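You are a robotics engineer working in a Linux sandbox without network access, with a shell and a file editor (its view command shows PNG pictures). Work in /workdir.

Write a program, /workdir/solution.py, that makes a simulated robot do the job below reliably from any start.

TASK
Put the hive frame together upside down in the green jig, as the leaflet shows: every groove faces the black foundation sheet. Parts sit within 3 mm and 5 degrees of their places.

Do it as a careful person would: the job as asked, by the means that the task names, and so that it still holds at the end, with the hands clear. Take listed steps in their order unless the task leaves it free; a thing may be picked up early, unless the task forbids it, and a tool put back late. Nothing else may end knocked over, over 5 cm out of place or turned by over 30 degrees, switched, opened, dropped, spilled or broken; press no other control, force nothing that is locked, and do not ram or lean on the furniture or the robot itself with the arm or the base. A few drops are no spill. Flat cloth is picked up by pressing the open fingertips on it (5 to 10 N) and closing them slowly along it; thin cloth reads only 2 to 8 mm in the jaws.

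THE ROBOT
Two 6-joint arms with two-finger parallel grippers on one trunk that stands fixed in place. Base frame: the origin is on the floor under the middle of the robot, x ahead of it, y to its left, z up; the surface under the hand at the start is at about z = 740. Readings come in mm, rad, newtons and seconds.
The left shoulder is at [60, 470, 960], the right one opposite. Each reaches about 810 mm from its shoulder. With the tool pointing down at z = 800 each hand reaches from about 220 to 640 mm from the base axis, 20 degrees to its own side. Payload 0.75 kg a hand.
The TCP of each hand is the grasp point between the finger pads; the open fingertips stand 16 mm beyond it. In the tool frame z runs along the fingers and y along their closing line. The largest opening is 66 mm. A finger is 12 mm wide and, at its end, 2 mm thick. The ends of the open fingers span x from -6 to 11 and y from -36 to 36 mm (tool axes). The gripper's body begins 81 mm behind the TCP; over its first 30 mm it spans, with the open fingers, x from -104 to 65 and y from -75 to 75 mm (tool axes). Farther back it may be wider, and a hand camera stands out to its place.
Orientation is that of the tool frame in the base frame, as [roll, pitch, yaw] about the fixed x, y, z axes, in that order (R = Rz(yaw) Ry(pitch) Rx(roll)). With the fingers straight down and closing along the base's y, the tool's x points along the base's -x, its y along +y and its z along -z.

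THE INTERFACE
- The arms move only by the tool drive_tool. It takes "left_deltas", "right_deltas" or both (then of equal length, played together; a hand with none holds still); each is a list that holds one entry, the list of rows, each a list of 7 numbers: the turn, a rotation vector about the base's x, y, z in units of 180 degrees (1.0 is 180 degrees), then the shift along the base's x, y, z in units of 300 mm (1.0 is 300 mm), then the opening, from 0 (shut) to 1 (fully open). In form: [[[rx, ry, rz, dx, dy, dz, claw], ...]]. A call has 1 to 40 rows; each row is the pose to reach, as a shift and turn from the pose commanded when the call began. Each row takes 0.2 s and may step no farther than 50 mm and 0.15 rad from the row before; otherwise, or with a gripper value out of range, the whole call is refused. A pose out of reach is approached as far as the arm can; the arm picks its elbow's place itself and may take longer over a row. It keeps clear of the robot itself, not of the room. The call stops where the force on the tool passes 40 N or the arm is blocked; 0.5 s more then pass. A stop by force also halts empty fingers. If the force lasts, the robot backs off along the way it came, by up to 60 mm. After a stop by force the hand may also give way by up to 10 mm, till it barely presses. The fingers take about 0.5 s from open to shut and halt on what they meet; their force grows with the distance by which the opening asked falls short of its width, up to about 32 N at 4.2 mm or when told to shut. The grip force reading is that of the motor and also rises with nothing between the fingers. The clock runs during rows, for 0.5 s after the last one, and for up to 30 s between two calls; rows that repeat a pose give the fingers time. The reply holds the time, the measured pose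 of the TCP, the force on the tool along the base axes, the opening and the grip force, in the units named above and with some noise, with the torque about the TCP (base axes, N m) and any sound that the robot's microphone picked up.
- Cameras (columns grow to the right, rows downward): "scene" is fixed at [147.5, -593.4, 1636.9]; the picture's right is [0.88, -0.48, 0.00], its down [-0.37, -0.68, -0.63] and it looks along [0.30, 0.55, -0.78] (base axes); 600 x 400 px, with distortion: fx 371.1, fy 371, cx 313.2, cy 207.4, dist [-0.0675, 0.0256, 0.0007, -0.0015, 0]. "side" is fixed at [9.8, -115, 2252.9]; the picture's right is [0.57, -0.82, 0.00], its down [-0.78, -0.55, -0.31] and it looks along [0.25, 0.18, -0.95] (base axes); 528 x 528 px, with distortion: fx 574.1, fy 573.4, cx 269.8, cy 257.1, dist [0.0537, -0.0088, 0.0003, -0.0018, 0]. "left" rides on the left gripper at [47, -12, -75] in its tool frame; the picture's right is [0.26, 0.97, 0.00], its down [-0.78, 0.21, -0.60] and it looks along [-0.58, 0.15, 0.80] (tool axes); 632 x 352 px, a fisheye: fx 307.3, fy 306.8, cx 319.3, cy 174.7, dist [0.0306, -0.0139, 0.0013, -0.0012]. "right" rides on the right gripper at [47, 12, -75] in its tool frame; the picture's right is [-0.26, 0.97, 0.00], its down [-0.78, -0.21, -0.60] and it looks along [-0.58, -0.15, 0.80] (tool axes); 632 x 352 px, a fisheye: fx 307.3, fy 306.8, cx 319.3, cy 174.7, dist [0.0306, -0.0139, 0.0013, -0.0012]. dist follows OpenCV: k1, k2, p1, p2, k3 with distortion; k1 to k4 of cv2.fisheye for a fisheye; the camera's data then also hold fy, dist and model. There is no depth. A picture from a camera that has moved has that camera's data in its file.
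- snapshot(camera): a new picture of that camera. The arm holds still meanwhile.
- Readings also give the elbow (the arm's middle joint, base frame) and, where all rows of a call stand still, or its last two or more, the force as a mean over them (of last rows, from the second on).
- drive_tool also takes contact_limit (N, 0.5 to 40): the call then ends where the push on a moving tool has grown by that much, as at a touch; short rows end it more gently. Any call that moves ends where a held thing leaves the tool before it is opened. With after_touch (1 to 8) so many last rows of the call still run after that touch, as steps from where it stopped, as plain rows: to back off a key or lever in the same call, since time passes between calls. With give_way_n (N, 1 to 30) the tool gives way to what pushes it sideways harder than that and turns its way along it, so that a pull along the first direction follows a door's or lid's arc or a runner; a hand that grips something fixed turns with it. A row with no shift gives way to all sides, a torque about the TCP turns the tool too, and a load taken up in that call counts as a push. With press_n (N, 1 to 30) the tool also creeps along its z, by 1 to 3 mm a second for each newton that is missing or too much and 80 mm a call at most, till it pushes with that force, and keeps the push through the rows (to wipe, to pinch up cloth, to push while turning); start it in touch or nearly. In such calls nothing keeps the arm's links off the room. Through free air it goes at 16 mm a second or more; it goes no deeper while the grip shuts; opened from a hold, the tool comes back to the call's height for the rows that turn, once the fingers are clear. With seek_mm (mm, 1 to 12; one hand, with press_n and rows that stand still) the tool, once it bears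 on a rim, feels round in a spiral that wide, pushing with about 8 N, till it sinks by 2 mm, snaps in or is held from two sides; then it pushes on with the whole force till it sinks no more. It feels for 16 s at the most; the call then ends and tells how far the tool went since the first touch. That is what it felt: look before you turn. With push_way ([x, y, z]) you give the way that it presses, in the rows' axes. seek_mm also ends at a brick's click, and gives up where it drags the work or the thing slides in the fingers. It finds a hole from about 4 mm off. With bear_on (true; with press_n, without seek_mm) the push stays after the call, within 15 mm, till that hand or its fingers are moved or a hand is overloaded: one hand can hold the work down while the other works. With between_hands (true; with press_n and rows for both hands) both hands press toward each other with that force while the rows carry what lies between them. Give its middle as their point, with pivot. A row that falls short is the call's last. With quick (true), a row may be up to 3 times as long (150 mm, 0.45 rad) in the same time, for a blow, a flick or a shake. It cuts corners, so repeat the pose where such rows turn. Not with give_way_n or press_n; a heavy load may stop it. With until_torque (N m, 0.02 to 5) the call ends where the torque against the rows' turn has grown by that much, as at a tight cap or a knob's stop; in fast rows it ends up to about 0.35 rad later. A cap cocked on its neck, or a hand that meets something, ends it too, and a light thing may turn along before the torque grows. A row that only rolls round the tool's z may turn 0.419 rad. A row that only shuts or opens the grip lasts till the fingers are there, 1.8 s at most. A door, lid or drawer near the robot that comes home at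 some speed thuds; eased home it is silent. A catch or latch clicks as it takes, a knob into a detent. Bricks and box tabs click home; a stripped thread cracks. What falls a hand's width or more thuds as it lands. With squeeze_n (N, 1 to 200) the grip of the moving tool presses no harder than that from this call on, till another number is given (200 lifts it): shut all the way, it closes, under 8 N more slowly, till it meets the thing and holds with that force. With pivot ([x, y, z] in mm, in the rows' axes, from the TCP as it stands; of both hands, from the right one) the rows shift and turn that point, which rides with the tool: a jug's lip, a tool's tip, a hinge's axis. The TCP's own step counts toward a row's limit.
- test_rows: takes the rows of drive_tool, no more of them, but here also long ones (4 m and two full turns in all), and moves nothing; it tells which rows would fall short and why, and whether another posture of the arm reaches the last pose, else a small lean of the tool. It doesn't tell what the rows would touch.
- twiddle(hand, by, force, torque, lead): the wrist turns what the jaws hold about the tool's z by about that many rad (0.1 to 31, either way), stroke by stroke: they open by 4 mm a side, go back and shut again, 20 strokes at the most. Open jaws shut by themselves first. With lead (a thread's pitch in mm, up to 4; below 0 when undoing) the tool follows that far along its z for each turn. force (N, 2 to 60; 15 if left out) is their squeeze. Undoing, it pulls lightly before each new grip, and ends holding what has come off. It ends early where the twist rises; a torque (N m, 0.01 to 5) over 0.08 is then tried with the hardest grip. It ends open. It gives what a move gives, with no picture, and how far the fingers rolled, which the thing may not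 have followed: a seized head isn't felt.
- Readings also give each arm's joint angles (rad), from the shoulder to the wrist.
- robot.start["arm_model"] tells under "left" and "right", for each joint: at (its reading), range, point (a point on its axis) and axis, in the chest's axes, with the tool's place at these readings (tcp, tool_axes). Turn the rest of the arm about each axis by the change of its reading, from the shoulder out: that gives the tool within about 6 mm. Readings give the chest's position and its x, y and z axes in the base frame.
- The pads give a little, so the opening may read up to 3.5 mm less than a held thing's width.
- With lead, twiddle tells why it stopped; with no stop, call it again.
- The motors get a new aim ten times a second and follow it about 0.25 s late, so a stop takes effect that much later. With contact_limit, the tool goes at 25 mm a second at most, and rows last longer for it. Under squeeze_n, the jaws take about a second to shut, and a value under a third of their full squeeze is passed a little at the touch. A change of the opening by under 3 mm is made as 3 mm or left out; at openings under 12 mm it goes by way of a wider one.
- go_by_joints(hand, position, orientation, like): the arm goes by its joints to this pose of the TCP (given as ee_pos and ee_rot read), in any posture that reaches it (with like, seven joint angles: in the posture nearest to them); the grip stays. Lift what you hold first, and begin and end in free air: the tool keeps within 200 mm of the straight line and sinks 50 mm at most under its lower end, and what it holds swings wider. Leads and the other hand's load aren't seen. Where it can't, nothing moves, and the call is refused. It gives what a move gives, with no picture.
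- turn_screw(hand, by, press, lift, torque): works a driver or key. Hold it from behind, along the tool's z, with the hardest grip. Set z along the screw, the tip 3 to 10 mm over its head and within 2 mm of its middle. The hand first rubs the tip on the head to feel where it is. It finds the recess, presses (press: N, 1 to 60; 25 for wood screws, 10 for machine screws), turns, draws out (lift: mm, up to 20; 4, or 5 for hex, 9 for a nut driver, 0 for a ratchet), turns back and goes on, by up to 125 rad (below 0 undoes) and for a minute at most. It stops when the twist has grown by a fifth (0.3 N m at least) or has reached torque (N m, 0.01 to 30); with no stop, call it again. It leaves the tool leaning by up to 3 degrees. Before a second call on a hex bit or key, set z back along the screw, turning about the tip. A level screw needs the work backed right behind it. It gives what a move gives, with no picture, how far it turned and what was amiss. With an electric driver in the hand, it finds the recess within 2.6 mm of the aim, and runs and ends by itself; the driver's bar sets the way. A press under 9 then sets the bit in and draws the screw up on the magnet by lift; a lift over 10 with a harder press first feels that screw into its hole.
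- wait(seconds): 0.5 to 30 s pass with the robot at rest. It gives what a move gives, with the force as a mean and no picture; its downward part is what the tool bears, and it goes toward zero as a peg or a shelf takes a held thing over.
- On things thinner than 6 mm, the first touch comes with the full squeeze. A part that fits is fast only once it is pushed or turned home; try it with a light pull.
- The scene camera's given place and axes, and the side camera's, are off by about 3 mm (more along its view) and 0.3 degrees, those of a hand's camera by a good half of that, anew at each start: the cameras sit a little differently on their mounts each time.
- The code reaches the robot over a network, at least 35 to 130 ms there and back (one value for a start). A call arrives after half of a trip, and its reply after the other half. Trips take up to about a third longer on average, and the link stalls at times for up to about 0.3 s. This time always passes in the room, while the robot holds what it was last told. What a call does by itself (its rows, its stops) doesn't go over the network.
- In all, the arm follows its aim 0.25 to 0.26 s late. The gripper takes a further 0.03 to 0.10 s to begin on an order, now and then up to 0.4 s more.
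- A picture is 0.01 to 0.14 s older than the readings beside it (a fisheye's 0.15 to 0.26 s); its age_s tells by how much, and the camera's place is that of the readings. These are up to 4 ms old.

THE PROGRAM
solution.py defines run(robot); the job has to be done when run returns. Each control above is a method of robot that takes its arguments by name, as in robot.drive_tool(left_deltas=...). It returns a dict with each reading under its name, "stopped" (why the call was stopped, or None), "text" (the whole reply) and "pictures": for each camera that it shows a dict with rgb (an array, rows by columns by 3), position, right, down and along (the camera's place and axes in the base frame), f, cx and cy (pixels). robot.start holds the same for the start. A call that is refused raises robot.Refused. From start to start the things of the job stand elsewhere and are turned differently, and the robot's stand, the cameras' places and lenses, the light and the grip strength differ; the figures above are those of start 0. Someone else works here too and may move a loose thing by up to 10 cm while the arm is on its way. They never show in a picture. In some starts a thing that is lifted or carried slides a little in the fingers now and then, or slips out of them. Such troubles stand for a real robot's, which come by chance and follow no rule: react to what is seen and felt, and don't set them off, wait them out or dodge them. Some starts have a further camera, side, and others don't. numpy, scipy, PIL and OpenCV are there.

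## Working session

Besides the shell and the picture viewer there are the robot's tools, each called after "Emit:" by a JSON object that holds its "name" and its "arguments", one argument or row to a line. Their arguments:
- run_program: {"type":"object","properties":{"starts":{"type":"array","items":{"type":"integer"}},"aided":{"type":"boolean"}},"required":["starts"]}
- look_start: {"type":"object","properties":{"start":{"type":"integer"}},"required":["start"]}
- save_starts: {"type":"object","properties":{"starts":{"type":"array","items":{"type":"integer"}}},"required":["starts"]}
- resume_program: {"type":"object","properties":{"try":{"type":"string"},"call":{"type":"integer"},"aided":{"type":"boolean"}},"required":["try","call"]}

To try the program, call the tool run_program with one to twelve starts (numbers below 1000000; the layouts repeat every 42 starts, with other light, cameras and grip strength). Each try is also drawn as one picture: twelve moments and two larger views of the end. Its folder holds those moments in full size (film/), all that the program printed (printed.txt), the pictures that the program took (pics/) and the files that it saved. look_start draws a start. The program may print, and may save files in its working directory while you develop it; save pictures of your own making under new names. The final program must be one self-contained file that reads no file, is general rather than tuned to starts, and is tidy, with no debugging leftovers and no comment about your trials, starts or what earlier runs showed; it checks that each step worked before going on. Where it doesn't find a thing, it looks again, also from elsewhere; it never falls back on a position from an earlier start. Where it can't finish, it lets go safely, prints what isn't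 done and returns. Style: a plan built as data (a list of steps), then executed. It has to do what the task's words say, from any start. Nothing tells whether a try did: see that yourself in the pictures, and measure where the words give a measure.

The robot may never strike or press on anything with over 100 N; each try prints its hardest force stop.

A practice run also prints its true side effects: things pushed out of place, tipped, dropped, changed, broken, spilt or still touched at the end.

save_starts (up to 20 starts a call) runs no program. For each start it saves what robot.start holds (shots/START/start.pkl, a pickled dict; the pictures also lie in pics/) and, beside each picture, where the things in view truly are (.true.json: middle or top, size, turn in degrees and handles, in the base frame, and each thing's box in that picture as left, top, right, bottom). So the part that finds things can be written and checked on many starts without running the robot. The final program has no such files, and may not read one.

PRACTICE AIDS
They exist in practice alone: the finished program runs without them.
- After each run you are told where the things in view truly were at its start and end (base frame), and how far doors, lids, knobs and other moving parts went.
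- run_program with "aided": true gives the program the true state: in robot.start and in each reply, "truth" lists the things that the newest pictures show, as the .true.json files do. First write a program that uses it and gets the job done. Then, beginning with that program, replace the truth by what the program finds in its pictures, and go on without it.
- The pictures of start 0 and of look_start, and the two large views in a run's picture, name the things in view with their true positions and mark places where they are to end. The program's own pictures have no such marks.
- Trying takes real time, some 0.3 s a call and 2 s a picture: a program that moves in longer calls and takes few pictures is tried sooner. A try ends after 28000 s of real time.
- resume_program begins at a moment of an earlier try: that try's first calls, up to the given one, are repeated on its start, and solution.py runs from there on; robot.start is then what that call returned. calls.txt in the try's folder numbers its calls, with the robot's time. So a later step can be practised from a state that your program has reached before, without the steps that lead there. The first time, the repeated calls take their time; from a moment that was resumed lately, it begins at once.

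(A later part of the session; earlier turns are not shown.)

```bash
            if seen and not unsure and doubt_size(doubts) < accuracy:
                break
            self.aim(hand, Sight(apply(T, points), doubts + np.eye(3), (150, 300),
                                 T[:3, :3] @ groove.facing if unsure else None))
            there = self.look(hand, self.company(part))[part]
            if there is False:
                return False
            seen = seen or there
        return bool(seen)

    def nearer_hand(self, part):
        return min(HANDS, key=lambda hand: norm(self.belief.pose(part)[:3, 3] - shoulder(hand)))

    def locate(self, part):
        if part not in self.known or not self.inspect(self.nearer_hand(part), part, 1.5):
            self.forget(part)
            raise Setback(f"the {part} was not found")

    # Where the parts belong

    def seat(self, part, height=0.0):
        """The pose for a part at a height over its seat, in line with what it has to enter."""
        jig = self.belief.pose("jig")
        if part == "top bar":
            return jig @ lift(height)
        if part in END_BARS:
            side = END_SIDES[part]
            necks = apply(self.belief.relative("jig", "top bar")[0], [(-SLOT_X, 0, 0), (SLOT_X, 0, 0)])
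            return jig @ pose((side * SLOT_X, necks[(side * necks[:, X]).argmax(), Y], height), about(Z, -side * np.pi / 2))
        z = NOTCH_Z if part == "bottom bar" else min(SHEET_Z + height, NOTCH_Z)
        left, right = (apply(self.belief.relative("jig", name)[0], [(0, 0, z)])[0] for name in END_BARS)
        turn = about(Z, np.arctan2(*(left - right)[[Y, X]]))
        return jig @ pose((*(left + right)[:2] / 2, height + (NOTCH_Z if part == "bottom bar" else SHEET_Z)), turn)

    def mates(self, part):
        """What the part has to enter."""
        return ["jig"] if part == "top bar" else ["top bar"] if part in END_BARS else list(END_BARS)

    def offset_from(self, part, T):
        """How far the part's middle is off the pose T, along the room's axes, and by what angle it is turned."""
        middle, actual = [SHAPES[part].middle], self.belief.pose(part)
        turn = min(norm(untwist(inv(T @ symmetry) @ actual)[:3]) for symmetry in KINDS[part].symmetries)
        return (apply(actual, middle) - apply(T, middle))[0], turn

    def is_seated(self, part):
        shift, turn = self.offset_from(part, self.seat(part))
        return norm(shift) < 2.5 and turn < 0.07

    # Choosing grasps

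    def rise(self, part):
        """How far a part has to be lifted to come clear."""
        balls, solids = moved(self.belief.pose(part), part_balls(SHAPES[part])), self.solids(part)
        return next((h for h in range(40, 170, 10) if gaps(moved(lift(h), balls), solids).min() > 14), 170)

    def postures(self):
        return {hand: self.belief.true_joints(hand) for hand in HANDS}

    def placing(self, hand, part, grasps):
        return placing_costs(hand, KINDS[part], self.seat(part), grasps, self.solids(part))

    def choose_grasp(self, part):
        """The hand and grasp with which the part gets home most easily, be it by way of the other hand."""
        grasps, solids = KINDS[part].grasps, self.solids(part)
        stops = grasp_stops(self.belief.pose(part) @ grasps.tool, self.rise(part))
        picking = {hand: stroke_cost(hand, stops, grasps.width, solids) for hand in HANDS}
        placing = {hand: self.placing(hand, part, grasps)[0] for hand in HANDS}
        options = []
        for hand in HANDS:
            for onward in (placing[hand], 20):
                total = grasps.cost + picking[hand] + onward
                options.append((total.min(), hand, pick_out(grasps, total.argmin())))
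        for hand in HANDS:
            givers, takers = varied_best(grasps, picking[hand]), varied_best(grasps, placing[OTHER[hand]])
            least = givers.cost.min(initial=np.inf) + takers.cost.min(initial=np.inf) + HAND_OVER_COST
            if least < min(option[0] for option in options):
                cost, giver, _, _ = find_hand_over(hand, givers, takers, SHAPES[part], self.postures(), solids, self.rng)
                options.append((cost, hand, giver))
        cost, hand, grasp = min(options, key=lambda option: option[0])
        if not np.isfinite(cost):
            raise Setback(f"the {part} can't be gripped where it is")
        return hand, grasp

    def own_grasp(self, hand):
        return Grasps(inv(self.in_hand(hand))[None], np.array([self.arms[hand].opening + 0.6]), np.zeros(1))

    def choose_hand_over(self, hand, part, direct_cost):
        """The other hand's grasp and the pose at which to pass the part, if that is better than the direct way."""
        if direct_cost < HAND_OVER_COST + 0.5:
            return None
        grasps, own = KINDS[part].grasps, self.own_grasp(hand)
        setting = (SHAPES[part], self.postures(), self.solids(part), self.rng)
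        takers = varied_best(grasps, self.placing(OTHER[hand], part, grasps)[0], 200)
        cost, _, taker, T = find_hand_over(hand, own, takers, *setting)
        if not np.isfinite(min(cost, direct_cost)):
            finals = varied_best(grasps, self.placing(hand, part, grasps)[0], 4)
            middles = varied_best(grasps, self.rng.uniform(0, 1, len(grasps.cost)), 200)
            passable = [any(gripper_gap(pick_out(middles, i), pick_out(finals, j)) > 16 for j in range(len(finals.cost)))
                        for i in range(len(middles.cost))]
            cost, _, taker, T = find_hand_over(hand, own, pick_out(middles, np.array(passable)), *setting)
        return (taker, T) if cost < direct_cost - 0.5 else None

    # Handling a part

    def close_in(self, hand, part, grasp):
        """Bring the fingers round a part and shut them."""
        def tool(back):
            return self.belief.pose(part) @ grasp.tool @ lift(-back)

        self.set_opening(hand, FULL_OPENING)
        self.go(hand, self.belief.joints_for(hand, tool(STAND_OFF)))
        expected = tool(0)
        if self.look(hand, self.company(part))[part] is False or norm((tool(0) - expected)[:3, 3]) > 15:
            raise Setback(f"the {part} is not where it was")
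        self.arms[hand].asked = min(grasp.width + FINGER_ROOM, FULL_OPENING)
        self.slide(hand, tool(STAND_OFF - 10))
        self.settle(hand, tool(24), tolerance=1.5, tries=3)
        self.settle(hand, tool(0), tolerance=1.0, tries=4)
        if not self.grip(hand, part, grasp.width):
            self.let_go(hand, grasp.width)
            raise Setback(f"the {hand} hand missed the {part}")

    def let_go(self, hand, width):
        self.set_opening(hand, width + FINGER_ROOM)
        self.slide(hand, self.belief.pose(hand) @ lift(-STAND_OFF), learn=0.5)

    def pick(self, part):
        hand, grasp = self.choose_grasp(part)
        rise, neighbours = self.rise(part), [name for name in self.company(part) if name in self.known]
        self.close_in(hand, part, grasp)
        self.slide(hand, lift(rise) @ self.belief.pose(hand), learn=0.5)
        for name in neighbours:
            self.belief.loosen(name, self.slack(name, 0.01, 0.3 if name in self.placed else 2))
        return hand

    def hand_over(self, hand, part, taker, T):
        other, width = OTHER[hand], self.own_grasp(hand).width[0]
        self.go(hand, self.belief.joints_for(hand, T @ inv(self.in_hand(hand))))
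        self.belief.loosen(part, self.slack(part, 0.04, 2))
        if not self.inspect(other, part, 1.2):
            raise Setback(f"the {part} was not seen in the {hand} hand")
        if gripper_gap(pick_out(self.own_grasp(hand), 0), taker) < 7:
            raise Setback(f"the {part} has slid too far in the {hand} hand")
        self.close_in(other, part, taker)
        self.let_go(hand, width)
        return other

    def watch(self, hand, part, accuracy, looks):
        """Let the hand look, from where it tells most, at the part's tips and at what they have to enter."""
        tips, names = KINDS[part].tips, self.company(part)
        for count in range(looks):
            mates = self.mates(part)
            doubts = np.array([min((self.belief.doubt(mate, part, tip[None])[0] for mate in mates), key=np.trace)
                               for tip in tips])
            if count and doubt_size(doubts) < accuracy:
                break
            points = apply(self.belief.pose(part), tips)
            self.aim(hand, Sight(np.vstack([points + 15 * UP, points - 15 * UP]), np.vstack([doubts, doubts])))
            self.look(hand, names)

    def line_up(self, hand, part, height):
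        """Bring the part's tips over their places, under the other hand's eye."""
        tips = KINDS[part].tips
        self.watch(OTHER[hand], part, 0.45, 4)
        for _ in range(4):
            self.settle(hand, self.seat(part, height) @ inv(self.in_hand(hand)), apply(self.in_hand(hand), tips),
                        0.6, (1, 1, 0.3))
            self.belief.loosen(part, self.slack(part, 0.003, 0.2))
            self.look(OTHER[hand], self.company(part))
            miss = apply(self.belief.pose(part), tips) - apply(self.seat(part, height), tips)
            if norm(miss * (1, 1, 0.3)).max() < 0.9:
                break

    def lower(self, hand, part, start, end):
        """Lower the part in stages; False if it sticks."""
        for height in np.linspace(start, end, int((start - end) / 18) + 2)[1:]:
            T = self.seat(part, height) @ inv(self.in_hand(hand))
            self.slide(hand, T, step=5, learn=0.6)
            if (self.belief.pose(hand) - T)[Z, 3] > 6:
                return False
        return True

    def insert(self, hand, part, drop):
        """Line the part up at each of its gates and lower it to the drop; False if it did not get there."""
        gates = KINDS[part].gates
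        self.belief.loosen(part, self.slack(part, 0.04, 2))
        for gate, below in zip(gates, (*gates[1:], drop)):
            self.line_up(hand, part, gate)
            lowered = self.lower(hand, part, gate, below)
            self.belief.loosen(part, self.slack(part, 0.015, 1))
            self.jostle()
            if not lowered:
                return False
        self.watch(OTHER[hand], part, 1.0, 2)
        tips = KINDS[part].tips
        return (apply(self.belief.pose(part), tips) - apply(self.seat(part, drop), tips))[:, Z].max() < 4

    def jostle(self):
        """Allow for the parts in the jig having been nudged."""
        for name in self.placed:
            turn, shift = ((0.001, 0.001, 0.003), 0.3) if name == "top bar" else (0.01, 0.3)
            self.belief.loosen(name, spread(turn, shift))

    def put(self, hand, part, symmetry, drop):
        kind = KINDS[part]
        self.belief.shift(part, kind.symmetries[symmetry])

        def tool(height):
            return self.seat(part, height) @ inv(self.in_hand(hand))

        stops = grasp_stops(tool(drop), kind.gates[0] - drop)
        self.reserved = {hand: arm_balls(hand, inverse(hand, stops), self.load(hand)).reshape(-1, 4)}
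        if ball_gaps(self.balls(OTHER[hand]), self.reserved[hand]).min() < 30:
            self.park(OTHER[hand])
        self.go(hand, self.belief.joints_for(hand, tool(kind.gates[0] + LEAD_IN)))
        if not self.insert(hand, part, drop):
            self.slide(hand, tool(kind.gates[0] + LEAD_IN), learn=0)
            raise Setback(f"the {part} did not go in")
        width = self.own_grasp(hand).width[0]
        self.held = {}
        self.belief.hang(part, None)
        self.belief.shift(part, inv(self.belief.pose(part)) @ self.seat(part))
        self.belief.loosen(part, spread(0.02, (1.5, 1.5, 2 + 0.5 * drop)))
        self.let_go(hand, width)
        self.reserved = {}
        self.jostle()
        self.watch(OTHER[hand], part, 0.5, 3)

    def bring(self, part):
        """Get the part from wherever it is into its seat."""
        if not self.held:
            self.locate(part)
            self.pick(part)
        for _ in range(3):
            hand, = self.held
            (cost,), (symmetry,), (drop,) = self.placing(hand, part, self.own_grasp(hand))
            passing = self.choose_hand_over(hand, part, cost)
            if passing:
                self.hand_over(hand, part, *passing)
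            elif np.isfinite(cost):
                return self.put(hand, part, int(symmetry), drop)
        raise Setback(f"no hand can take the {part} to its seat")

    def fit(self, part):
        for _ in range(6):
            try:
                self.bring(part)
                if self.is_seated(part):
                    self.placed.append(part)
                    return
            except Setback as setback:
                print(f"{part}: {setback}")
        raise Setback(f"the {part} is not in its seat")

    def stand_back(self):
        for hand in HANDS:
            self.park(hand)


PLAN = [
    ("find the jig", Job.find_jig),
    ("find the parts", Job.survey),
    ("lay in the top bar", Job.fit, "top bar"),
    ("stand the left end bar on it", Job.fit, "end bar A"),
    ("stand the right end bar on it", Job.fit, "end bar B"),
    ("slide in the sheet", Job.fit, "sheet"),
    ("set the bottom bar on top", Job.fit, "bottom bar"),
    ("take the hands away", Job.stand_back),
]


def run(robot):
    job = Job(robot)
    for number, (_, step, *arguments) in enumerate(PLAN):
        try:
            step(job, *arguments)
        except (Setback, robot.Refused) as reason:
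            print(f"Stopped: {reason}. Not done: {'; '.join(title for title, *_ in PLAN[number:])}.")
            return
    print("The frame is together.")
E
sed -i 's/^from scipy.spatial import ConvexHull/from scipy.sparse.csgraph import dijkstra\nfrom scipy.spatial import ConvexHull/' a_geometry.py
cat > /workdir/build.sh <<'E'
#!/bin/bash
# build.sh [dev files...]: solution.py from src (+ optional dev hooks)
cd /workdir; cat src/[a-g]_*.py > dev/core.py; cat dev/core.py "$@" > solution.py
E
chmod +x /workdir/build.sh; cat [a-g]_*.py > ../dev/core.py; cd ../dev; python -c "import core"; wc -l core.py
```

```text
1763 core.py
```

```bash
cd /workdir && ls -la . src dev && wc -l src/* && cat build.sh
```

```text
.:
total 48
drwxr-xr-x  9 agent agent 4096 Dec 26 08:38 .
drwxr-xr-x 22 root  root  4096 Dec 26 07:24 ..
-rwxr-xr-x  1 agent agent  165 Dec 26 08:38 build.sh
drwxr-xr-x  2 agent agent 4096 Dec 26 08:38 dev
drwxr-xr-x  2 agent agent 4096 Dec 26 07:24 pics
drwxr-xr-x 10 agent agent 4096 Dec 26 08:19 runs
drwxr-xr-x 34 agent agent 4096 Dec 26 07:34 shots
-rw-r--r--  1 agent agent 5358 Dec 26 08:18 solution.py
drwxr-xr-x  2 agent agent 4096 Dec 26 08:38 src
drwxr-xr-x  3 agent agent 4096 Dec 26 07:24 start0
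drwxr-xr-x  2 agent agent 4096 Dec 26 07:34 view

dev:
total 627352
drwxr-xr-x 2 agent agent      4096 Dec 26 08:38 .
drwxr-xr-x 9 agent agent      4096 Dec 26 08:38 ..
-rw-r--r-- 1 agent agent 320194423 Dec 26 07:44 b0.pkl
-rw-r--r-- 1 agent agent 320182808 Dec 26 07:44 b1.pkl
-rw-r--r-- 1 agent agent       813 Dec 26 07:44 b1.py
-rw-r--r-- 1 agent agent      4668 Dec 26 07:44 bundle.py
-rw-r--r-- 1 agent agent     85032 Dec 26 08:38 core.py
-rw-r--r-- 1 agent agent       252 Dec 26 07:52 dry.py
-rw-r--r-- 1 agent agent      3343 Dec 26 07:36 exp1.py
-rw-r--r-- 1 agent agent      1209 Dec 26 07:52 exp3.py
-rw-r--r-- 1 agent agent       559 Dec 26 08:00 exp4.py
-rw-r--r-- 1 agent agent       710 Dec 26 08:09 exp5.py
-rw-r--r-- 1 agent agent      1072 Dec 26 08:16 exp6.py
-rw-r--r-- 1 agent agent      2130 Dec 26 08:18 exp7.py
-rw-r--r-- 1 agent agent      3228 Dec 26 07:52 expbase.py
-rw-r--r-- 1 agent agent       695 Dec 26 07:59 f1.py
-rw-r--r-- 1 agent agent       567 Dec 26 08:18 f10.py
-rw-r--r-- 1 agent agent       927 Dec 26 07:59 f2.py
-rw-r--r-- 1 agent agent       473 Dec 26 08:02 f3.py
-rw-r--r-- 1 agent agent      1499 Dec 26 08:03 f4.py
-rw-r--r-- 1 agent agent       516 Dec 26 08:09 f5.py
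-rw-r--r-- 1 agent agent      1148 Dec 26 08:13 f6.py
-rw-r--r-- 1 agent agent      1813 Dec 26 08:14 f7.py
-rw-r--r-- 1 agent agent      1409 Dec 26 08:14 f8.py
-rw-r--r-- 1 agent agent      1470 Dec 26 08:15 f9.py
-rw-r--r-- 1 agent agent      1440 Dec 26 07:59 g1.py
-rw-r--r-- 1 agent agent      1228 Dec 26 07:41 jigdist.py
-rw-r--r-- 1 agent agent      2054 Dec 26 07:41 jigs.pkl
-rw-r--r-- 1 agent agent      1409 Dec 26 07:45 k1.py
-rw-r--r-- 1 agent agent      1290 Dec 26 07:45 kin.py
-rw-r--r-- 1 agent agent   1779941 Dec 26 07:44 mask0.pkl
-rw-r--r-- 1 agent agent       447 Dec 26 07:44 mkmask.py
-rw-r--r-- 1 agent agent      3163 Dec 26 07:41 models.py
-rw-r--r-- 1 agent agent       690 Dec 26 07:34 mont.py
-rw-r--r-- 1 agent agent       593 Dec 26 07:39 showlog.py
-rw-r--r-- 1 agent agent       619 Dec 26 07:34 summ.py
-rw-r--r-- 1 agent agent      1380 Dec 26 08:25 t.py
-rw-r--r-- 1 agent agent      9548 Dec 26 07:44 vis.py

src:
total 104
drwxr-xr-x 2 agent agent  4096 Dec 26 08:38 .
drwxr-xr-x 9 agent agent  4096 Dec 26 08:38 ..
-rw-r--r-- 1 agent agent  9235 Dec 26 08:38 a_geometry.py
-rw-r--r-- 1 agent agent 12245 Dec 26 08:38 b_shapes.py
-rw-r--r-- 1 agent agent 16062 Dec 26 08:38 c_vision.py
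-rw-r--r-- 1 agent agent  4876 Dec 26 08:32 d_belief.py
-rw-r--r-- 1 agent agent 10494 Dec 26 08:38 e_plan.py
-rw-r--r-- 1 agent agent 14356 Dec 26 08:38 f_robot.py
-rw-r--r-- 1 agent agent 17764 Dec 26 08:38 g_job.py
  233 src/a_geometry.py
  243 src/b_shapes.py
  300 src/c_vision.py
  111 src/d_belief.py
  208 src/e_plan.py
  296 src/f_robot.py
  372 src/g_job.py
 1763 total
#!/bin/bash
# build.sh [dev files...]: solution.py from src (+ optional dev hooks)
cd /workdir; cat src/[a-g]_*.py > dev/core.py; cat dev/core.py "$@" > solution.py
```

```bash
cd /workdir && cat src/a_geometry.py src/b_shapes.py
```

```text
"""Put a hive frame together upside down in its jig.

Models of the jig and the parts are fitted to the edges in the hand cameras' pictures. One Kalman filter keeps the
places of all things together with the errors of both arms. Grasps, hand-overs, views and paths are searched for
in that model, and the free hand watches each part go in. Lengths are in mm, angles in rad.
"""
import itertools
from collections import namedtuple

import cv2
import numpy as np
from scipy.sparse.csgraph import dijkstra
from scipy.spatial import ConvexHull
from scipy.spatial.transform import Rotation

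TABLE_Z = 740.0
UP = np.array([0.0, 0.0, 1.0])
X, Y, Z = range(3)


class Setback(Exception):
    """A move did not work out; the step starts afresh from what the cameras show."""


# ---------------------------------------------------------------------------------------------------------------------
# Poses: 4 x 4 matrices, singly or in stacks. A twist is a rotation vector followed by a shift.

def norm(v):
    return np.linalg.norm(v, axis=-1)


def unit(v):
    return v / (norm(v)[..., None] + 1e-12)


def about(axis, angle):
    i, j = (axis + 1) % 3, (axis + 2) % 3
    R = np.zeros(np.shape(angle) + (3, 3))
    R[..., axis, axis] = 1
    R[..., i, i] = R[..., j, j] = np.cos(angle)
    R[..., j, i] = np.sin(angle)
    R[..., i, j] = -np.sin(angle)
    return R


def pose(p=(0, 0, 0), R=np.eye(3)):
    T = np.zeros(np.broadcast_shapes(np.shape(p)[:-1], np.shape(R)[:-2]) + (4, 4))
    T[..., :3, :3], T[..., :3, 3], T[..., 3, 3] = R, p, 1
    return T


def lift(height):
    return pose(np.multiply.outer(height, UP))


def inv(T):
    R = np.swapaxes(T[..., :3, :3], -1, -2)
    return pose(-(R @ T[..., :3, 3:])[..., 0], R)


def apply(T, points):
    return np.asarray(points, float) @ np.swapaxes(T[..., :3, :3], -1, -2) + T[..., None, :3, 3]


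def twist(x):
    return pose(x[..., 3:], Rotation.from_rotvec(np.array(x[..., :3])).as_matrix())


def untwist(T):
    return np.concatenate([Rotation.from_matrix(T[..., :3, :3]).as_rotvec(), T[..., :3, 3]], -1)


def adjoint(T):
    R = T[:3, :3]
    return np.block([[R, np.zeros((3, 3))], [np.cross(T[:3, 3], R.T).T, R]])


def frame_along(z, x):
    """Axes whose z runs along the given z and whose x leans toward the given x."""
    z = unit(np.asarray(z, float))
    y = unit(np.cross(z, x))
    return np.stack([np.cross(y, z), y, np.broadcast_to(z, y.shape)], -1)


def spread(turn, shift, at=np.eye(4)):
    """Covariance of a body's twist, from deviations along the axes of a frame given in the body."""
    A = adjoint(at)
    return A @ np.diag(np.r_[np.ones(3) * turn, np.ones(3) * shift] ** 2) @ A.T


def point_jacobian(points):
    """How points of a body move with its twist."""
    turn = np.cross(np.eye(3), points[:, None]).transpose(0, 2, 1)
    return np.concatenate([turn, np.broadcast_to(np.eye(3), turn.shape)], -1)


# ---------------------------------------------------------------------------------------------------------------------
# The arms

HANDS = ("left", "right")
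OTHER = {"left": "right", "right": "left"}
SIGN = {"left": -1, "right": 1}
UPPER_ARM, FOREARM, HAND_LENGTH, FULL_OPENING = np.array([59.5, 0, 300]), 300.0, 199.7, 66.0
STRAIGHT_ELBOW = np.arctan2(UPPER_ARM[X], UPPER_ARM[Z])
JOINT_LOW = np.array([-1.0, -1.2, STRAIGHT_ELBOW + 0.24, -2.9, 0.2, -2.9])
JOINT_HIGH = np.array([2.2, 1.17, 2.7, 2.9, 1.95, 2.9])


def shoulder(hand):
    return np.array([60.0, -470.0 * SIGN[hand], 960.0])


def forward(hand, q):
    """The tool's pose at the joint angles q."""
    s = SIGN[hand]
    upper = about(Z, s * q[..., 0]) @ about(Y, q[..., 1])
    fore = upper @ about(Y, q[..., 2])
    R = fore @ about(Z, s * q[..., 3]) @ about(Y, q[..., 4]) @ about(Z, s * q[..., 5])
    return pose(shoulder(hand) + upper @ UPPER_ARM + fore[..., Z] * FOREARM + R[..., Z] * HAND_LENGTH, R)


def inverse(hand, T):
    """The joint angles, elbow up and wrist bent forward, that come nearest to the tool pose T."""
    s, upper = SIGN[hand], norm(UPPER_ARM)
    wrist = T[..., :3, 3] - HAND_LENGTH * T[..., :3, Z] - shoulder(hand)
    bend = np.arccos(np.clip((norm(wrist) ** 2 - upper ** 2 - FOREARM ** 2) / (2 * upper * FOREARM), -1, 1))
    swing = np.arctan2(wrist[..., Y], wrist[..., X])
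    lean = (np.arctan2(norm(wrist[..., :2]), wrist[..., Z]) - STRAIGHT_ELBOW
            - np.arctan2(FOREARM * np.sin(bend), upper + FOREARM * np.cos(bend)))
    M = about(Y, -(lean + bend + STRAIGHT_ELBOW)) @ about(Z, -swing) @ T[..., :3, :3]
    return np.stack([s * swing, lean, bend + STRAIGHT_ELBOW, s * np.arctan2(M[..., 1, 2], M[..., 0, 2]),
                     np.arccos(np.clip(M[..., 2, 2], -1, 1)), s * np.arctan2(M[..., 2, 1], -M[..., 2, 0])], -1)


def strain(q):
    """A cost for postures near the joints' limits, infinite beyond them."""
    room = np.minimum(q - JOINT_LOW, JOINT_HIGH - q)
    cost = (np.clip(1 - room / [0.3, 0.15, 0.55, 0.3, 0.35, 0.3], 0, 1) ** 2 * [1, 1, 1.5, 1, 1, 1]).sum(-1)
    return np.where(room.min(-1) > 0, cost, np.inf)


def jacobian(hand, q):
    return untwist(inv(forward(hand, q)) @ forward(hand, q + 1e-5 * np.eye(6))).T * 1e5


def gravity_lever(hand, q):
    """The lever of the hand's weight on each joint, in forearm lengths."""
    heights = (forward(hand, q[..., None, :] + 1e-4 * np.eye(7, 6)) @ [0, 0, -100, 1])[..., Z]
    return (heights[..., 6:] - heights[..., :6]) * 1e4 / FOREARM


# ---------------------------------------------------------------------------------------------------------------------
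# Balls (x, y, z, radius) stand in for the arms when clearances and lines of sight are worked out.

BODY_BALLS = np.array(
    [(0, y, -89, 19) for y in (-60, -40, 40, 60)] + [(x, y, -90, 20) for x in (-21, 21) for y in (-25, 0, 25)]
    + [(50, y, -82, 18) for y in (-12, 12)] + [(-50, 0, -110, 18), (0, 0, -125, 36), (0, 0, -160, 44)]
    + [(x, y, z, 22) for x, z in ((-92, -106), (-98, -122), (-78, -120)) for y in (-6, 6)], float)


def finger_balls(opening):
    balls = []
    for z in (15, 10, 4, -3, -11, -20, -30, -41, -52, -64):
        taper = min(1.0, (17 - z) / 60)
        r = 1.5 + 10 * taper
        across = np.linspace(-3 - 21 * taper + r, 9 + 19 * taper - r, 3)
        balls += [(x, side * (opening / 2 + r), z, r) for x in across for side in (1, -1)]
    return np.array(balls)


def gripper_balls(opening):
    return np.vstack([finger_balls(opening), BODY_BALLS])


def moved(T, balls):
    centres = apply(T, balls[:, :3])
    return np.concatenate([centres, np.broadcast_to(balls[:, 3:], centres.shape[:-1] + (1,))], -1)


def arm_balls(hand, q, on_tool):
    """The given balls on the tool, and those of the arm's links, at the joint angles q."""
    T = forward(hand, q)
    wrist = T[..., :3, 3] - HAND_LENGTH * T[..., :3, Z]
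    elbow = shoulder(hand) + about(Z, SIGN[hand] * q[..., 0]) @ about(Y, q[..., 1]) @ UPPER_ARM
    centres = np.stack([wrist + (elbow - wrist) * t for t in np.linspace(0, 1, 6)]
                       + [elbow + (shoulder(hand) - elbow) * t for t in (0.2, 0.4)], -2)
    links = np.concatenate([centres, np.full(centres.shape[:-1] + (1,), 52.0)], -1)
    return np.concatenate([moved(T, on_tool), links], -2)


def box_distance(points, boxes):
    beyond = np.maximum(boxes[..., 0, :] - points, points - boxes[..., 1, :])
    return norm(np.maximum(beyond, 0)) + np.minimum(beyond.max(-1), 0)


def gaps(balls, solids):
    """Each ball's distance from a list of (pose, boxes), up to 40 mm."""
    gap = np.full(balls.shape[:-1], 40.0)
    for T, boxes in solids:
        local, r = (balls[..., :3] - T[:3, 3]) @ T[:3, :3], balls[..., 3]
        near = box_distance(local, np.array([boxes[:, 0].min(0), boxes[:, 1].max(0)])) - r < gap
        gap[near] = np.minimum(gap[near], box_distance(local[near][:, None], boxes).min(1) - r[near])
    return gap


def ball_gaps(balls, others):
    """Each ball's distance from the nearest of the others."""
    a, b = balls[..., :3], np.swapaxes(others[..., :3], -1, -2)
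    square = (a * a).sum(-1)[..., None] + (b * b).sum(-2)[..., None, :] - 2 * a @ b
    return (np.sqrt(np.maximum(square, 0)) - others[..., None, :, 3]).min(-1) - balls[..., 3]


def behind_balls(points, balls, margin=2.5):
    """Which points are hidden by the balls from an eye at the origin."""
    centres = balls[..., :3]
    along = unit(points) @ np.swapaxes(centres, -1, -2)
    inside = ((balls[..., 3] + margin) ** 2 - (centres * centres).sum(-1))[..., None, :] + along ** 2
    return ((inside > 0) & (along > 0) & (along - np.sqrt(np.maximum(inside, 0)) < norm(points)[..., None])).any(-1)


def behind_boxes(eyes, points, solids, spare=22.0):
    """Which points are hidden from which eyes by boxes that lie farther than `spare` in front of the point."""
    hidden = np.zeros((len(eyes), len(points)), bool)
    for T, boxes in solids:
        origin = apply(inv(T), eyes)[:, None]
        way = apply(inv(T), points) - origin + 1e-9
        for low, high in boxes:
            a, b = (low - origin) / way, (high - origin) / way
            enter, leave = np.minimum(a, b).max(-1), np.maximum(a, b).min(-1)
            hidden |= (enter < leave) & (leave > 0) & (enter < 1 - spare / norm(way))
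    return hidden


# ---------------------------------------------------------------------------------------------------------------------
# The things, each a union of convex pieces

GREEN, BROWN, PALE, DARK = range(4)


class Shape:
    """A solid with points along its edges, for fitting to pictures, and boxes, for clearances."""

    def __init__(self, pieces, one_box=False, spacing=2.5):
        self.colours = np.array([colour for colour, _ in pieces])
        boxes = np.array([[corners.min(0), corners.max(0)] for _, corners in pieces])
        self.low, self.high = boxes[:, 0].min(0), boxes[:, 1].max(0)
        self.middle = (self.low + self.high) / 2
        self.boxes = np.array([[self.low, self.high]]) if one_box else boxes
        faces, points, tangents = [], [], []
        for _, corners in pieces:
            planes = ConvexHull(corners).equations
            planes = planes[np.unique(np.round(planes, 4) + 0.0, axis=0, return_index=True)[1]]
            faces.append(planes)
            on = np.abs(corners @ planes[:, :3].T + planes[:, 3]) < 1e-4
            for i, j in itertools.combinations(range(len(corners)), 2):
                if (on[i] & on[j]).sum() >= 2:
                    edge = corners[j] - corners[i]
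                    count = max(1, round(norm(edge) / spacing))
                    points += [corners[i] + edge * (k + 0.5) / count for k in range(count)]
                    tangents += [unit(edge)] * count
        most = max(map(len, faces))
        self.planes = np.array([np.vstack([planes] + [planes[:1]] * (most - len(planes))) for planes in faces])
        self.points, self.tangents = self._true_edges(np.array(points), np.array(tangents))

    def _true_edges(self, points, tangents):
        """Leave out the seams where pieces meet in a flat face or inside the solid."""
        angles = (np.arange(36) + 0.37) * np.pi / 18
        circle = 0.12 * np.stack([np.cos(angles), np.sin(angles)])
        ring = points[:, None] + (frame_along(tangents, [0.31, 0.57, 0.76])[..., :2] @ circle).transpose(0, 2, 1)
        filled = np.zeros(ring.shape[:2], bool)
        for planes in self.planes:
            filled |= (ring @ planes[:, :3].T + planes[:, 3]).max(-1) < 0
        keep = np.flatnonzero((filled.sum(1) < 36) & (np.abs(filled.sum(1) - 18) > 1))
        keep = keep[np.sort(np.unique(np.round(points[keep] * 2) + 0.0, axis=0, return_index=True)[1])]
        return points[keep], tangents[keep]

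    def cast(self, origins, rays):
        """The distance along each ray to the solid, and the colour and normal of the face that it meets."""
        depth, colour, normal = np.full(len(rays), np.inf), np.full(len(rays), -1), np.zeros((len(rays), 3))
        origins, rays = np.broadcast_to(origins, rays.shape), rays + 1e-9
        a, b = (self.low - origins) / rays, (self.high - origins) / rays
        near = np.flatnonzero(np.maximum(a, b).min(1) > np.maximum(np.minimum(a, b).max(1), 0))
        planes, shape = self.planes.reshape(-1, 4), (len(near),) + self.planes.shape[:2]
        slope = (rays[near] @ planes[:, :3].T).reshape(shape)
        cross = -(origins[near] @ planes[:, :3].T + planes[:, 3]).reshape(shape) / slope
        entries = np.where(slope < 0, cross, -np.inf)
        enter = entries.max(2)
        enter[(enter > np.where(slope < 0, np.inf, cross).min(2)) | (enter < 0)] = np.inf
        row, piece = np.arange(len(near)), enter.argmin(1)
        depth[near], colour[near] = enter[row, piece], self.colours[piece]
        normal[near] = self.planes[piece, entries[row, piece].argmax(1), :3]
        return depth, colour, normal

    def grid(self, spacing):
        axes = [np.linspace(a, b, int(np.ceil((b - a) / spacing)) + 1) for a, b in zip(self.low, self.high)]
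        return np.array(list(itertools.product(*axes)))


def cast(scene, rays, origins=np.zeros((1, 3))):
    """The first of a list of (shape, pose) that each ray meets: distance, colour, normal and its index."""
    depth, normal = np.full(len(rays), np.inf), np.zeros((len(rays), 3))
    colour, index = np.full(len(rays), -1), np.full(len(rays), -1)
    for k, (shape, T) in enumerate(scene):
        d, c, n = shape.cast(apply(inv(T), origins), rays @ T[:3, :3])
        first = d < depth
        depth[first], colour[first], normal[first], index[first] = d[first], c[first], n[first] @ T[:3, :3].T, k
    return depth, colour, normal, index


def box(xs, ys, zs):
    return np.array(list(itertools.product(xs, ys, zs)), float)


def prism(xz, ys):
    return np.array([(x, y, z) for x, z in xz for y in ys], float)


def mirrored(corners, *axes):
    copies = [corners]
    for axis in axes:
        copies += [c * (1 - 2 * np.eye(3)[axis]) for c in copies]
    return copies


def painted(colour, pieces):
    return [(colour, corners) for corners in pieces]


PLATE_HEIGHT, POST_HEIGHT, SLOT_X = 12.0, 55.5, 97.8
LUG_HEIGHT, NOTCH_Z, END_HEIGHT, SHEET_Z = 9.5, 149.5, 159.0, 10.0


def jig_shape():
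    """Origin in the middle of the plate's top, x along it."""
    pieces = [(GREEN, box((-150, 150), (-50, 50), (-PLATE_HEIGHT, 0)))]
    for back, front, tip in ((80.25, 92.25, 89.4), (115.3, 103.4, 106.2)):
        post = np.vstack([box((back, front), (14.6, 27.8), (0,)), box((back, tip), (16.1, 27.8), (POST_HEIGHT,)),
                          [(front, 14.6, 48.9), (front, 27.8, 48.9), (back, 14.6, 48.9)]])
        pieces += painted(BROWN, mirrored(post, X, Y))
    return Shape(pieces + painted(BROWN, mirrored(box((123.4, 132.8), (-14.5, 14.5), (0, 15.7)), X)))


def top_bar_shape():
    """Lying as in the jig, the groove on top."""
    pieces = [box((-92.5, 92.5), (-13.5, 13.5), (0, SHEET_Z))]
    pieces += mirrored(box((-92.5, 92.5), (2.6, 13.5), (SHEET_Z, 18.7)), Y)
    pieces += mirrored(box((92.5, 103.4), (-10.6, 10.6), (0, LUG_HEIGHT)), X)
    pieces += mirrored(box((103.4, 120.65), (-13.5, 13.5), (0, LUG_HEIGHT)), X)
    return Shape(painted(PALE, pieces), one_box=True)


def bottom_bar_shape():
    """Lying as in the jig, the groove underneath."""
    pieces = [box((-92.2, 92.2), (-12.6, 12.6), (4.7, 9.5))] + mirrored(box((-92.2, 92.2), (2.8, 12.6), (0, 4.7)), Y)
    pieces += mirrored(box((92.2, 103.1), (-9.4, 9.4), (4.7, 9.5)), X)
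    pieces += mirrored(box((92.2, 103.1), (2.8, 9.4), (0, 4.7)), X, Y)
    return Shape(painted(PALE, pieces), one_box=True)


def end_bar_shape():
    """Standing on its fork, x across its width, the groove on the -y face."""
    faces = (-4.8, 4.8)
    outlines = [[(13.2, 0), (17.5, 0), (17.5, LUG_HEIGHT), (11.3, LUG_HEIGHT), (11.3, 3.5)],
                [(2.1, LUG_HEIGHT), (17.5, LUG_HEIGHT), (17.5, 58.3), (14.2, 66), (2.1, 66)],
                [(2.1, 66), (14.2, 66), (14.2, NOTCH_Z), (5.4, NOTCH_Z), (2.1, 143.3)],
                [(9.9, NOTCH_Z), (14.2, NOTCH_Z), (14.2, END_HEIGHT), (11.6, END_HEIGHT), (9.9, 155.5)]]
    pieces = [half for outline in outlines for half in mirrored(prism(outline, faces), X)]
    return Shape(painted(PALE, pieces + [box((-5.4, 5.4), (-1.7, 4.8), (LUG_HEIGHT, NOTCH_Z))]), one_box=True)


def sheet_shape():
    """Standing on a long edge, along x."""
    half = [(91.6, 0), (95.5, 3.9), (95.5, 137.1), (91.6, 141)]
    return Shape([(DARK, prism(half + [(-x, z) for x, z in half], (-1.5, 1.5)))])


def rest_shape():
    rails = mirrored(box((67.5, 76), (-48.6, 48.6), (8.7, 20)), X)
    return Shape(painted(BROWN, [box((-90, 90), (-55, 55), (0, 8.7))] + rails))


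def rack_shape():
    pieces = [box((-100, 100), (-60, 60), (0, 10))]
    for side in (1, -1):
        pieces += mirrored(box((35, 65), (-30 + side * 5.2, -30 + side * 8.6), (10, 40)), X)
        pieces += mirrored(box((51.2, 62.2), (35 + side * 3, 35 + side * 9), (10, 41)), X)
    return Shape(painted(BROWN, pieces))


def leaflet_shape():
    """The leaning panel, from its foot up along z."""
    shape = Shape([(PALE, box((-210, 210), (0, 4), (0, 304)))], spacing=8)
    shape.boxes = shape.boxes + [(-10, -6, 0), (10, 100, 10)]
    return shape


SHAPES = {"jig": jig_shape(), "leaflet": leaflet_shape(), "rest": rest_shape(), "rack": rack_shape(),
          "top bar": top_bar_shape(), "bottom bar": bottom_bar_shape(), "sheet": sheet_shape()}
END_BARS = ("end bar A", "end bar B")
SHAPES.update(dict.fromkeys(END_BARS, end_bar_shape()))

# Things that are looked for together, each with its pose over the table in the group's frame.
GROUPS = {
    "jig": {"jig": lift(PLATE_HEIGHT)},
    "leaflet": {"leaflet": pose(R=about(X, -0.51))},
    "rest": {"rest": pose(), "top bar": pose((0, -30, 20)), "bottom bar": pose((0, 30, 20))},
    "rack": {"rack": pose(), "end bar A": pose((-50, -30, 10)), "end bar B": pose((50, -30, 10)),
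             "sheet": pose((0, 35, 10))},
}

# The table, the robot's stand and the neighbouring work place; then the room that unseen things may take up.
FURNITURE = (np.eye(4), np.array([[(-2000, -2000, 0), (2000, 2000, TABLE_Z)], [(-900, -900, 0), (195, 900, 840)],
                                  [(0, -2000, 0), (2000, -585, 860)]], float))
UNSEEN = (np.eye(4), np.array([[(290, -700, 0), (2000, 600, 915)], [(640, -700, 0), (2000, 600, 1010)]], float))


def half_turn(shape, axis):
    return pose(shape.middle) @ pose(R=about(axis, np.pi)) @ pose(-shape.middle)


FINGER_ROOM = 15.0
Grasps = namedtuple("Grasps", "tool width cost")
Kind = namedtuple("Kind", "grasps symmetries tips gates drops groove")
Groove = namedtuple("Groove", "along facing half_length")


def pick_out(rows, which):
    return type(rows)(*(column[which] for column in rows))


def grasp_set(shape, pinches, weight):
    """Tool poses on a part from (closing axis, width, contact points). Shallow and lopsided grips cost more."""
    sets = []
    for axis, width, contacts in pinches:
        sides = frame_along(np.eye(3)[axis], np.eye(3)[(axis + 1) % 3]) @ about(Z, np.arange(36) * np.pi / 18)
        turns = np.concatenate([sides @ about(X, np.pi / 2), sides @ about(X, -np.pi / 2)])
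        opened = gripper_balls(width + FINGER_ROOM)
        for contact, (short, cost) in itertools.product(contacts, ((2, 0), (8, 0.15), (13, 0.8))):
            T = pose(contact, turns) @ lift(-short)
            gap = gaps(moved(T, opened), [(np.eye(4), shape.boxes)])
            T = T[(gap.min(1) > 2) & (gap[:, -len(BODY_BALLS):].min(1) > 10)]
            cost += weight * (norm(contact - shape.middle) / 60) ** 2
            sets.append((T, np.full(len(T), width), np.full(len(T), cost)))
    return Grasps(*map(np.concatenate, zip(*sets)))


def part_kind(name, pinches, weight, symmetry_axes, **rest):
    symmetries = [np.eye(4)] + [half_turn(SHAPES[name], axis) for axis in symmetry_axes]
    return Kind(grasp_set(SHAPES[name], pinches, weight), symmetries, **rest)


# tips: the points that go in first. gates: heights over the seat at which the part is lined up. drops: heights at
# which it may be let go to slide home, where the fingers can't follow it.
KINDS = {
    "top bar": part_kind(
        "top bar", [(Y, 27.0, [(x, 0, 12) for x in range(-75, 76, 15)]),
                    (Z, 18.7, [(x, 0, 9.4) for x in range(-60, 61, 30)])], 0.8, [Z],
        tips=np.array([(-105, 0, 0), (105, 0, 0.0)]), gates=(POST_HEIGHT + 6,), drops=(0, 6, 12, 18, 26),
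        groove=Groove(X, UP, 80)),
    "bottom bar": part_kind(
        "bottom bar", [(Y, 25.2, [(x, 0, 5) for x in range(-75, 76, 15)]),
                       (Z, 9.5, [(x, 0, 4.8) for x in range(-60, 61, 30)])], 0.5, [Z],
        tips=np.array([(-98, 0, 0), (98, 0, 0.0)]), gates=(14,), drops=(0,), groove=Groove(X, -UP, 80)),
    "sheet": part_kind(
        "sheet", [(Y, 3.0, [(x, 0, z) for x in (-82, -66, -45, -22, 0, 22, 45, 66, 82) for z in (13, 128)]
                   + [(x, 0, z) for x in (-82, 82) for z in (30, 50, 70.5, 91, 111)])], 0.4, [X, Y, Z],
        tips=np.array([(-94, 0, 0), (94, 0, 0.0)]), gates=(END_HEIGHT - SHEET_Z + 3,), drops=(0, 12, 24, 36, 50),
        groove=None),
}
KINDS.update(dict.fromkeys(END_BARS, part_kind(
    END_BARS[0], [(Y, 9.6, [(0, 0, z) for z in range(26, 140, 16)]),
                  (X, 28.4, [(0, 0, z) for z in range(80, 141, 20)])], 0.15, [],
    tips=np.array([(-12, 0, 0), (12, 0, 0.0)]), gates=(POST_HEIGHT + 6, 15), drops=(0,),
    groove=Groove(Z, np.array([0, -1.0, 0]), 55))))
```

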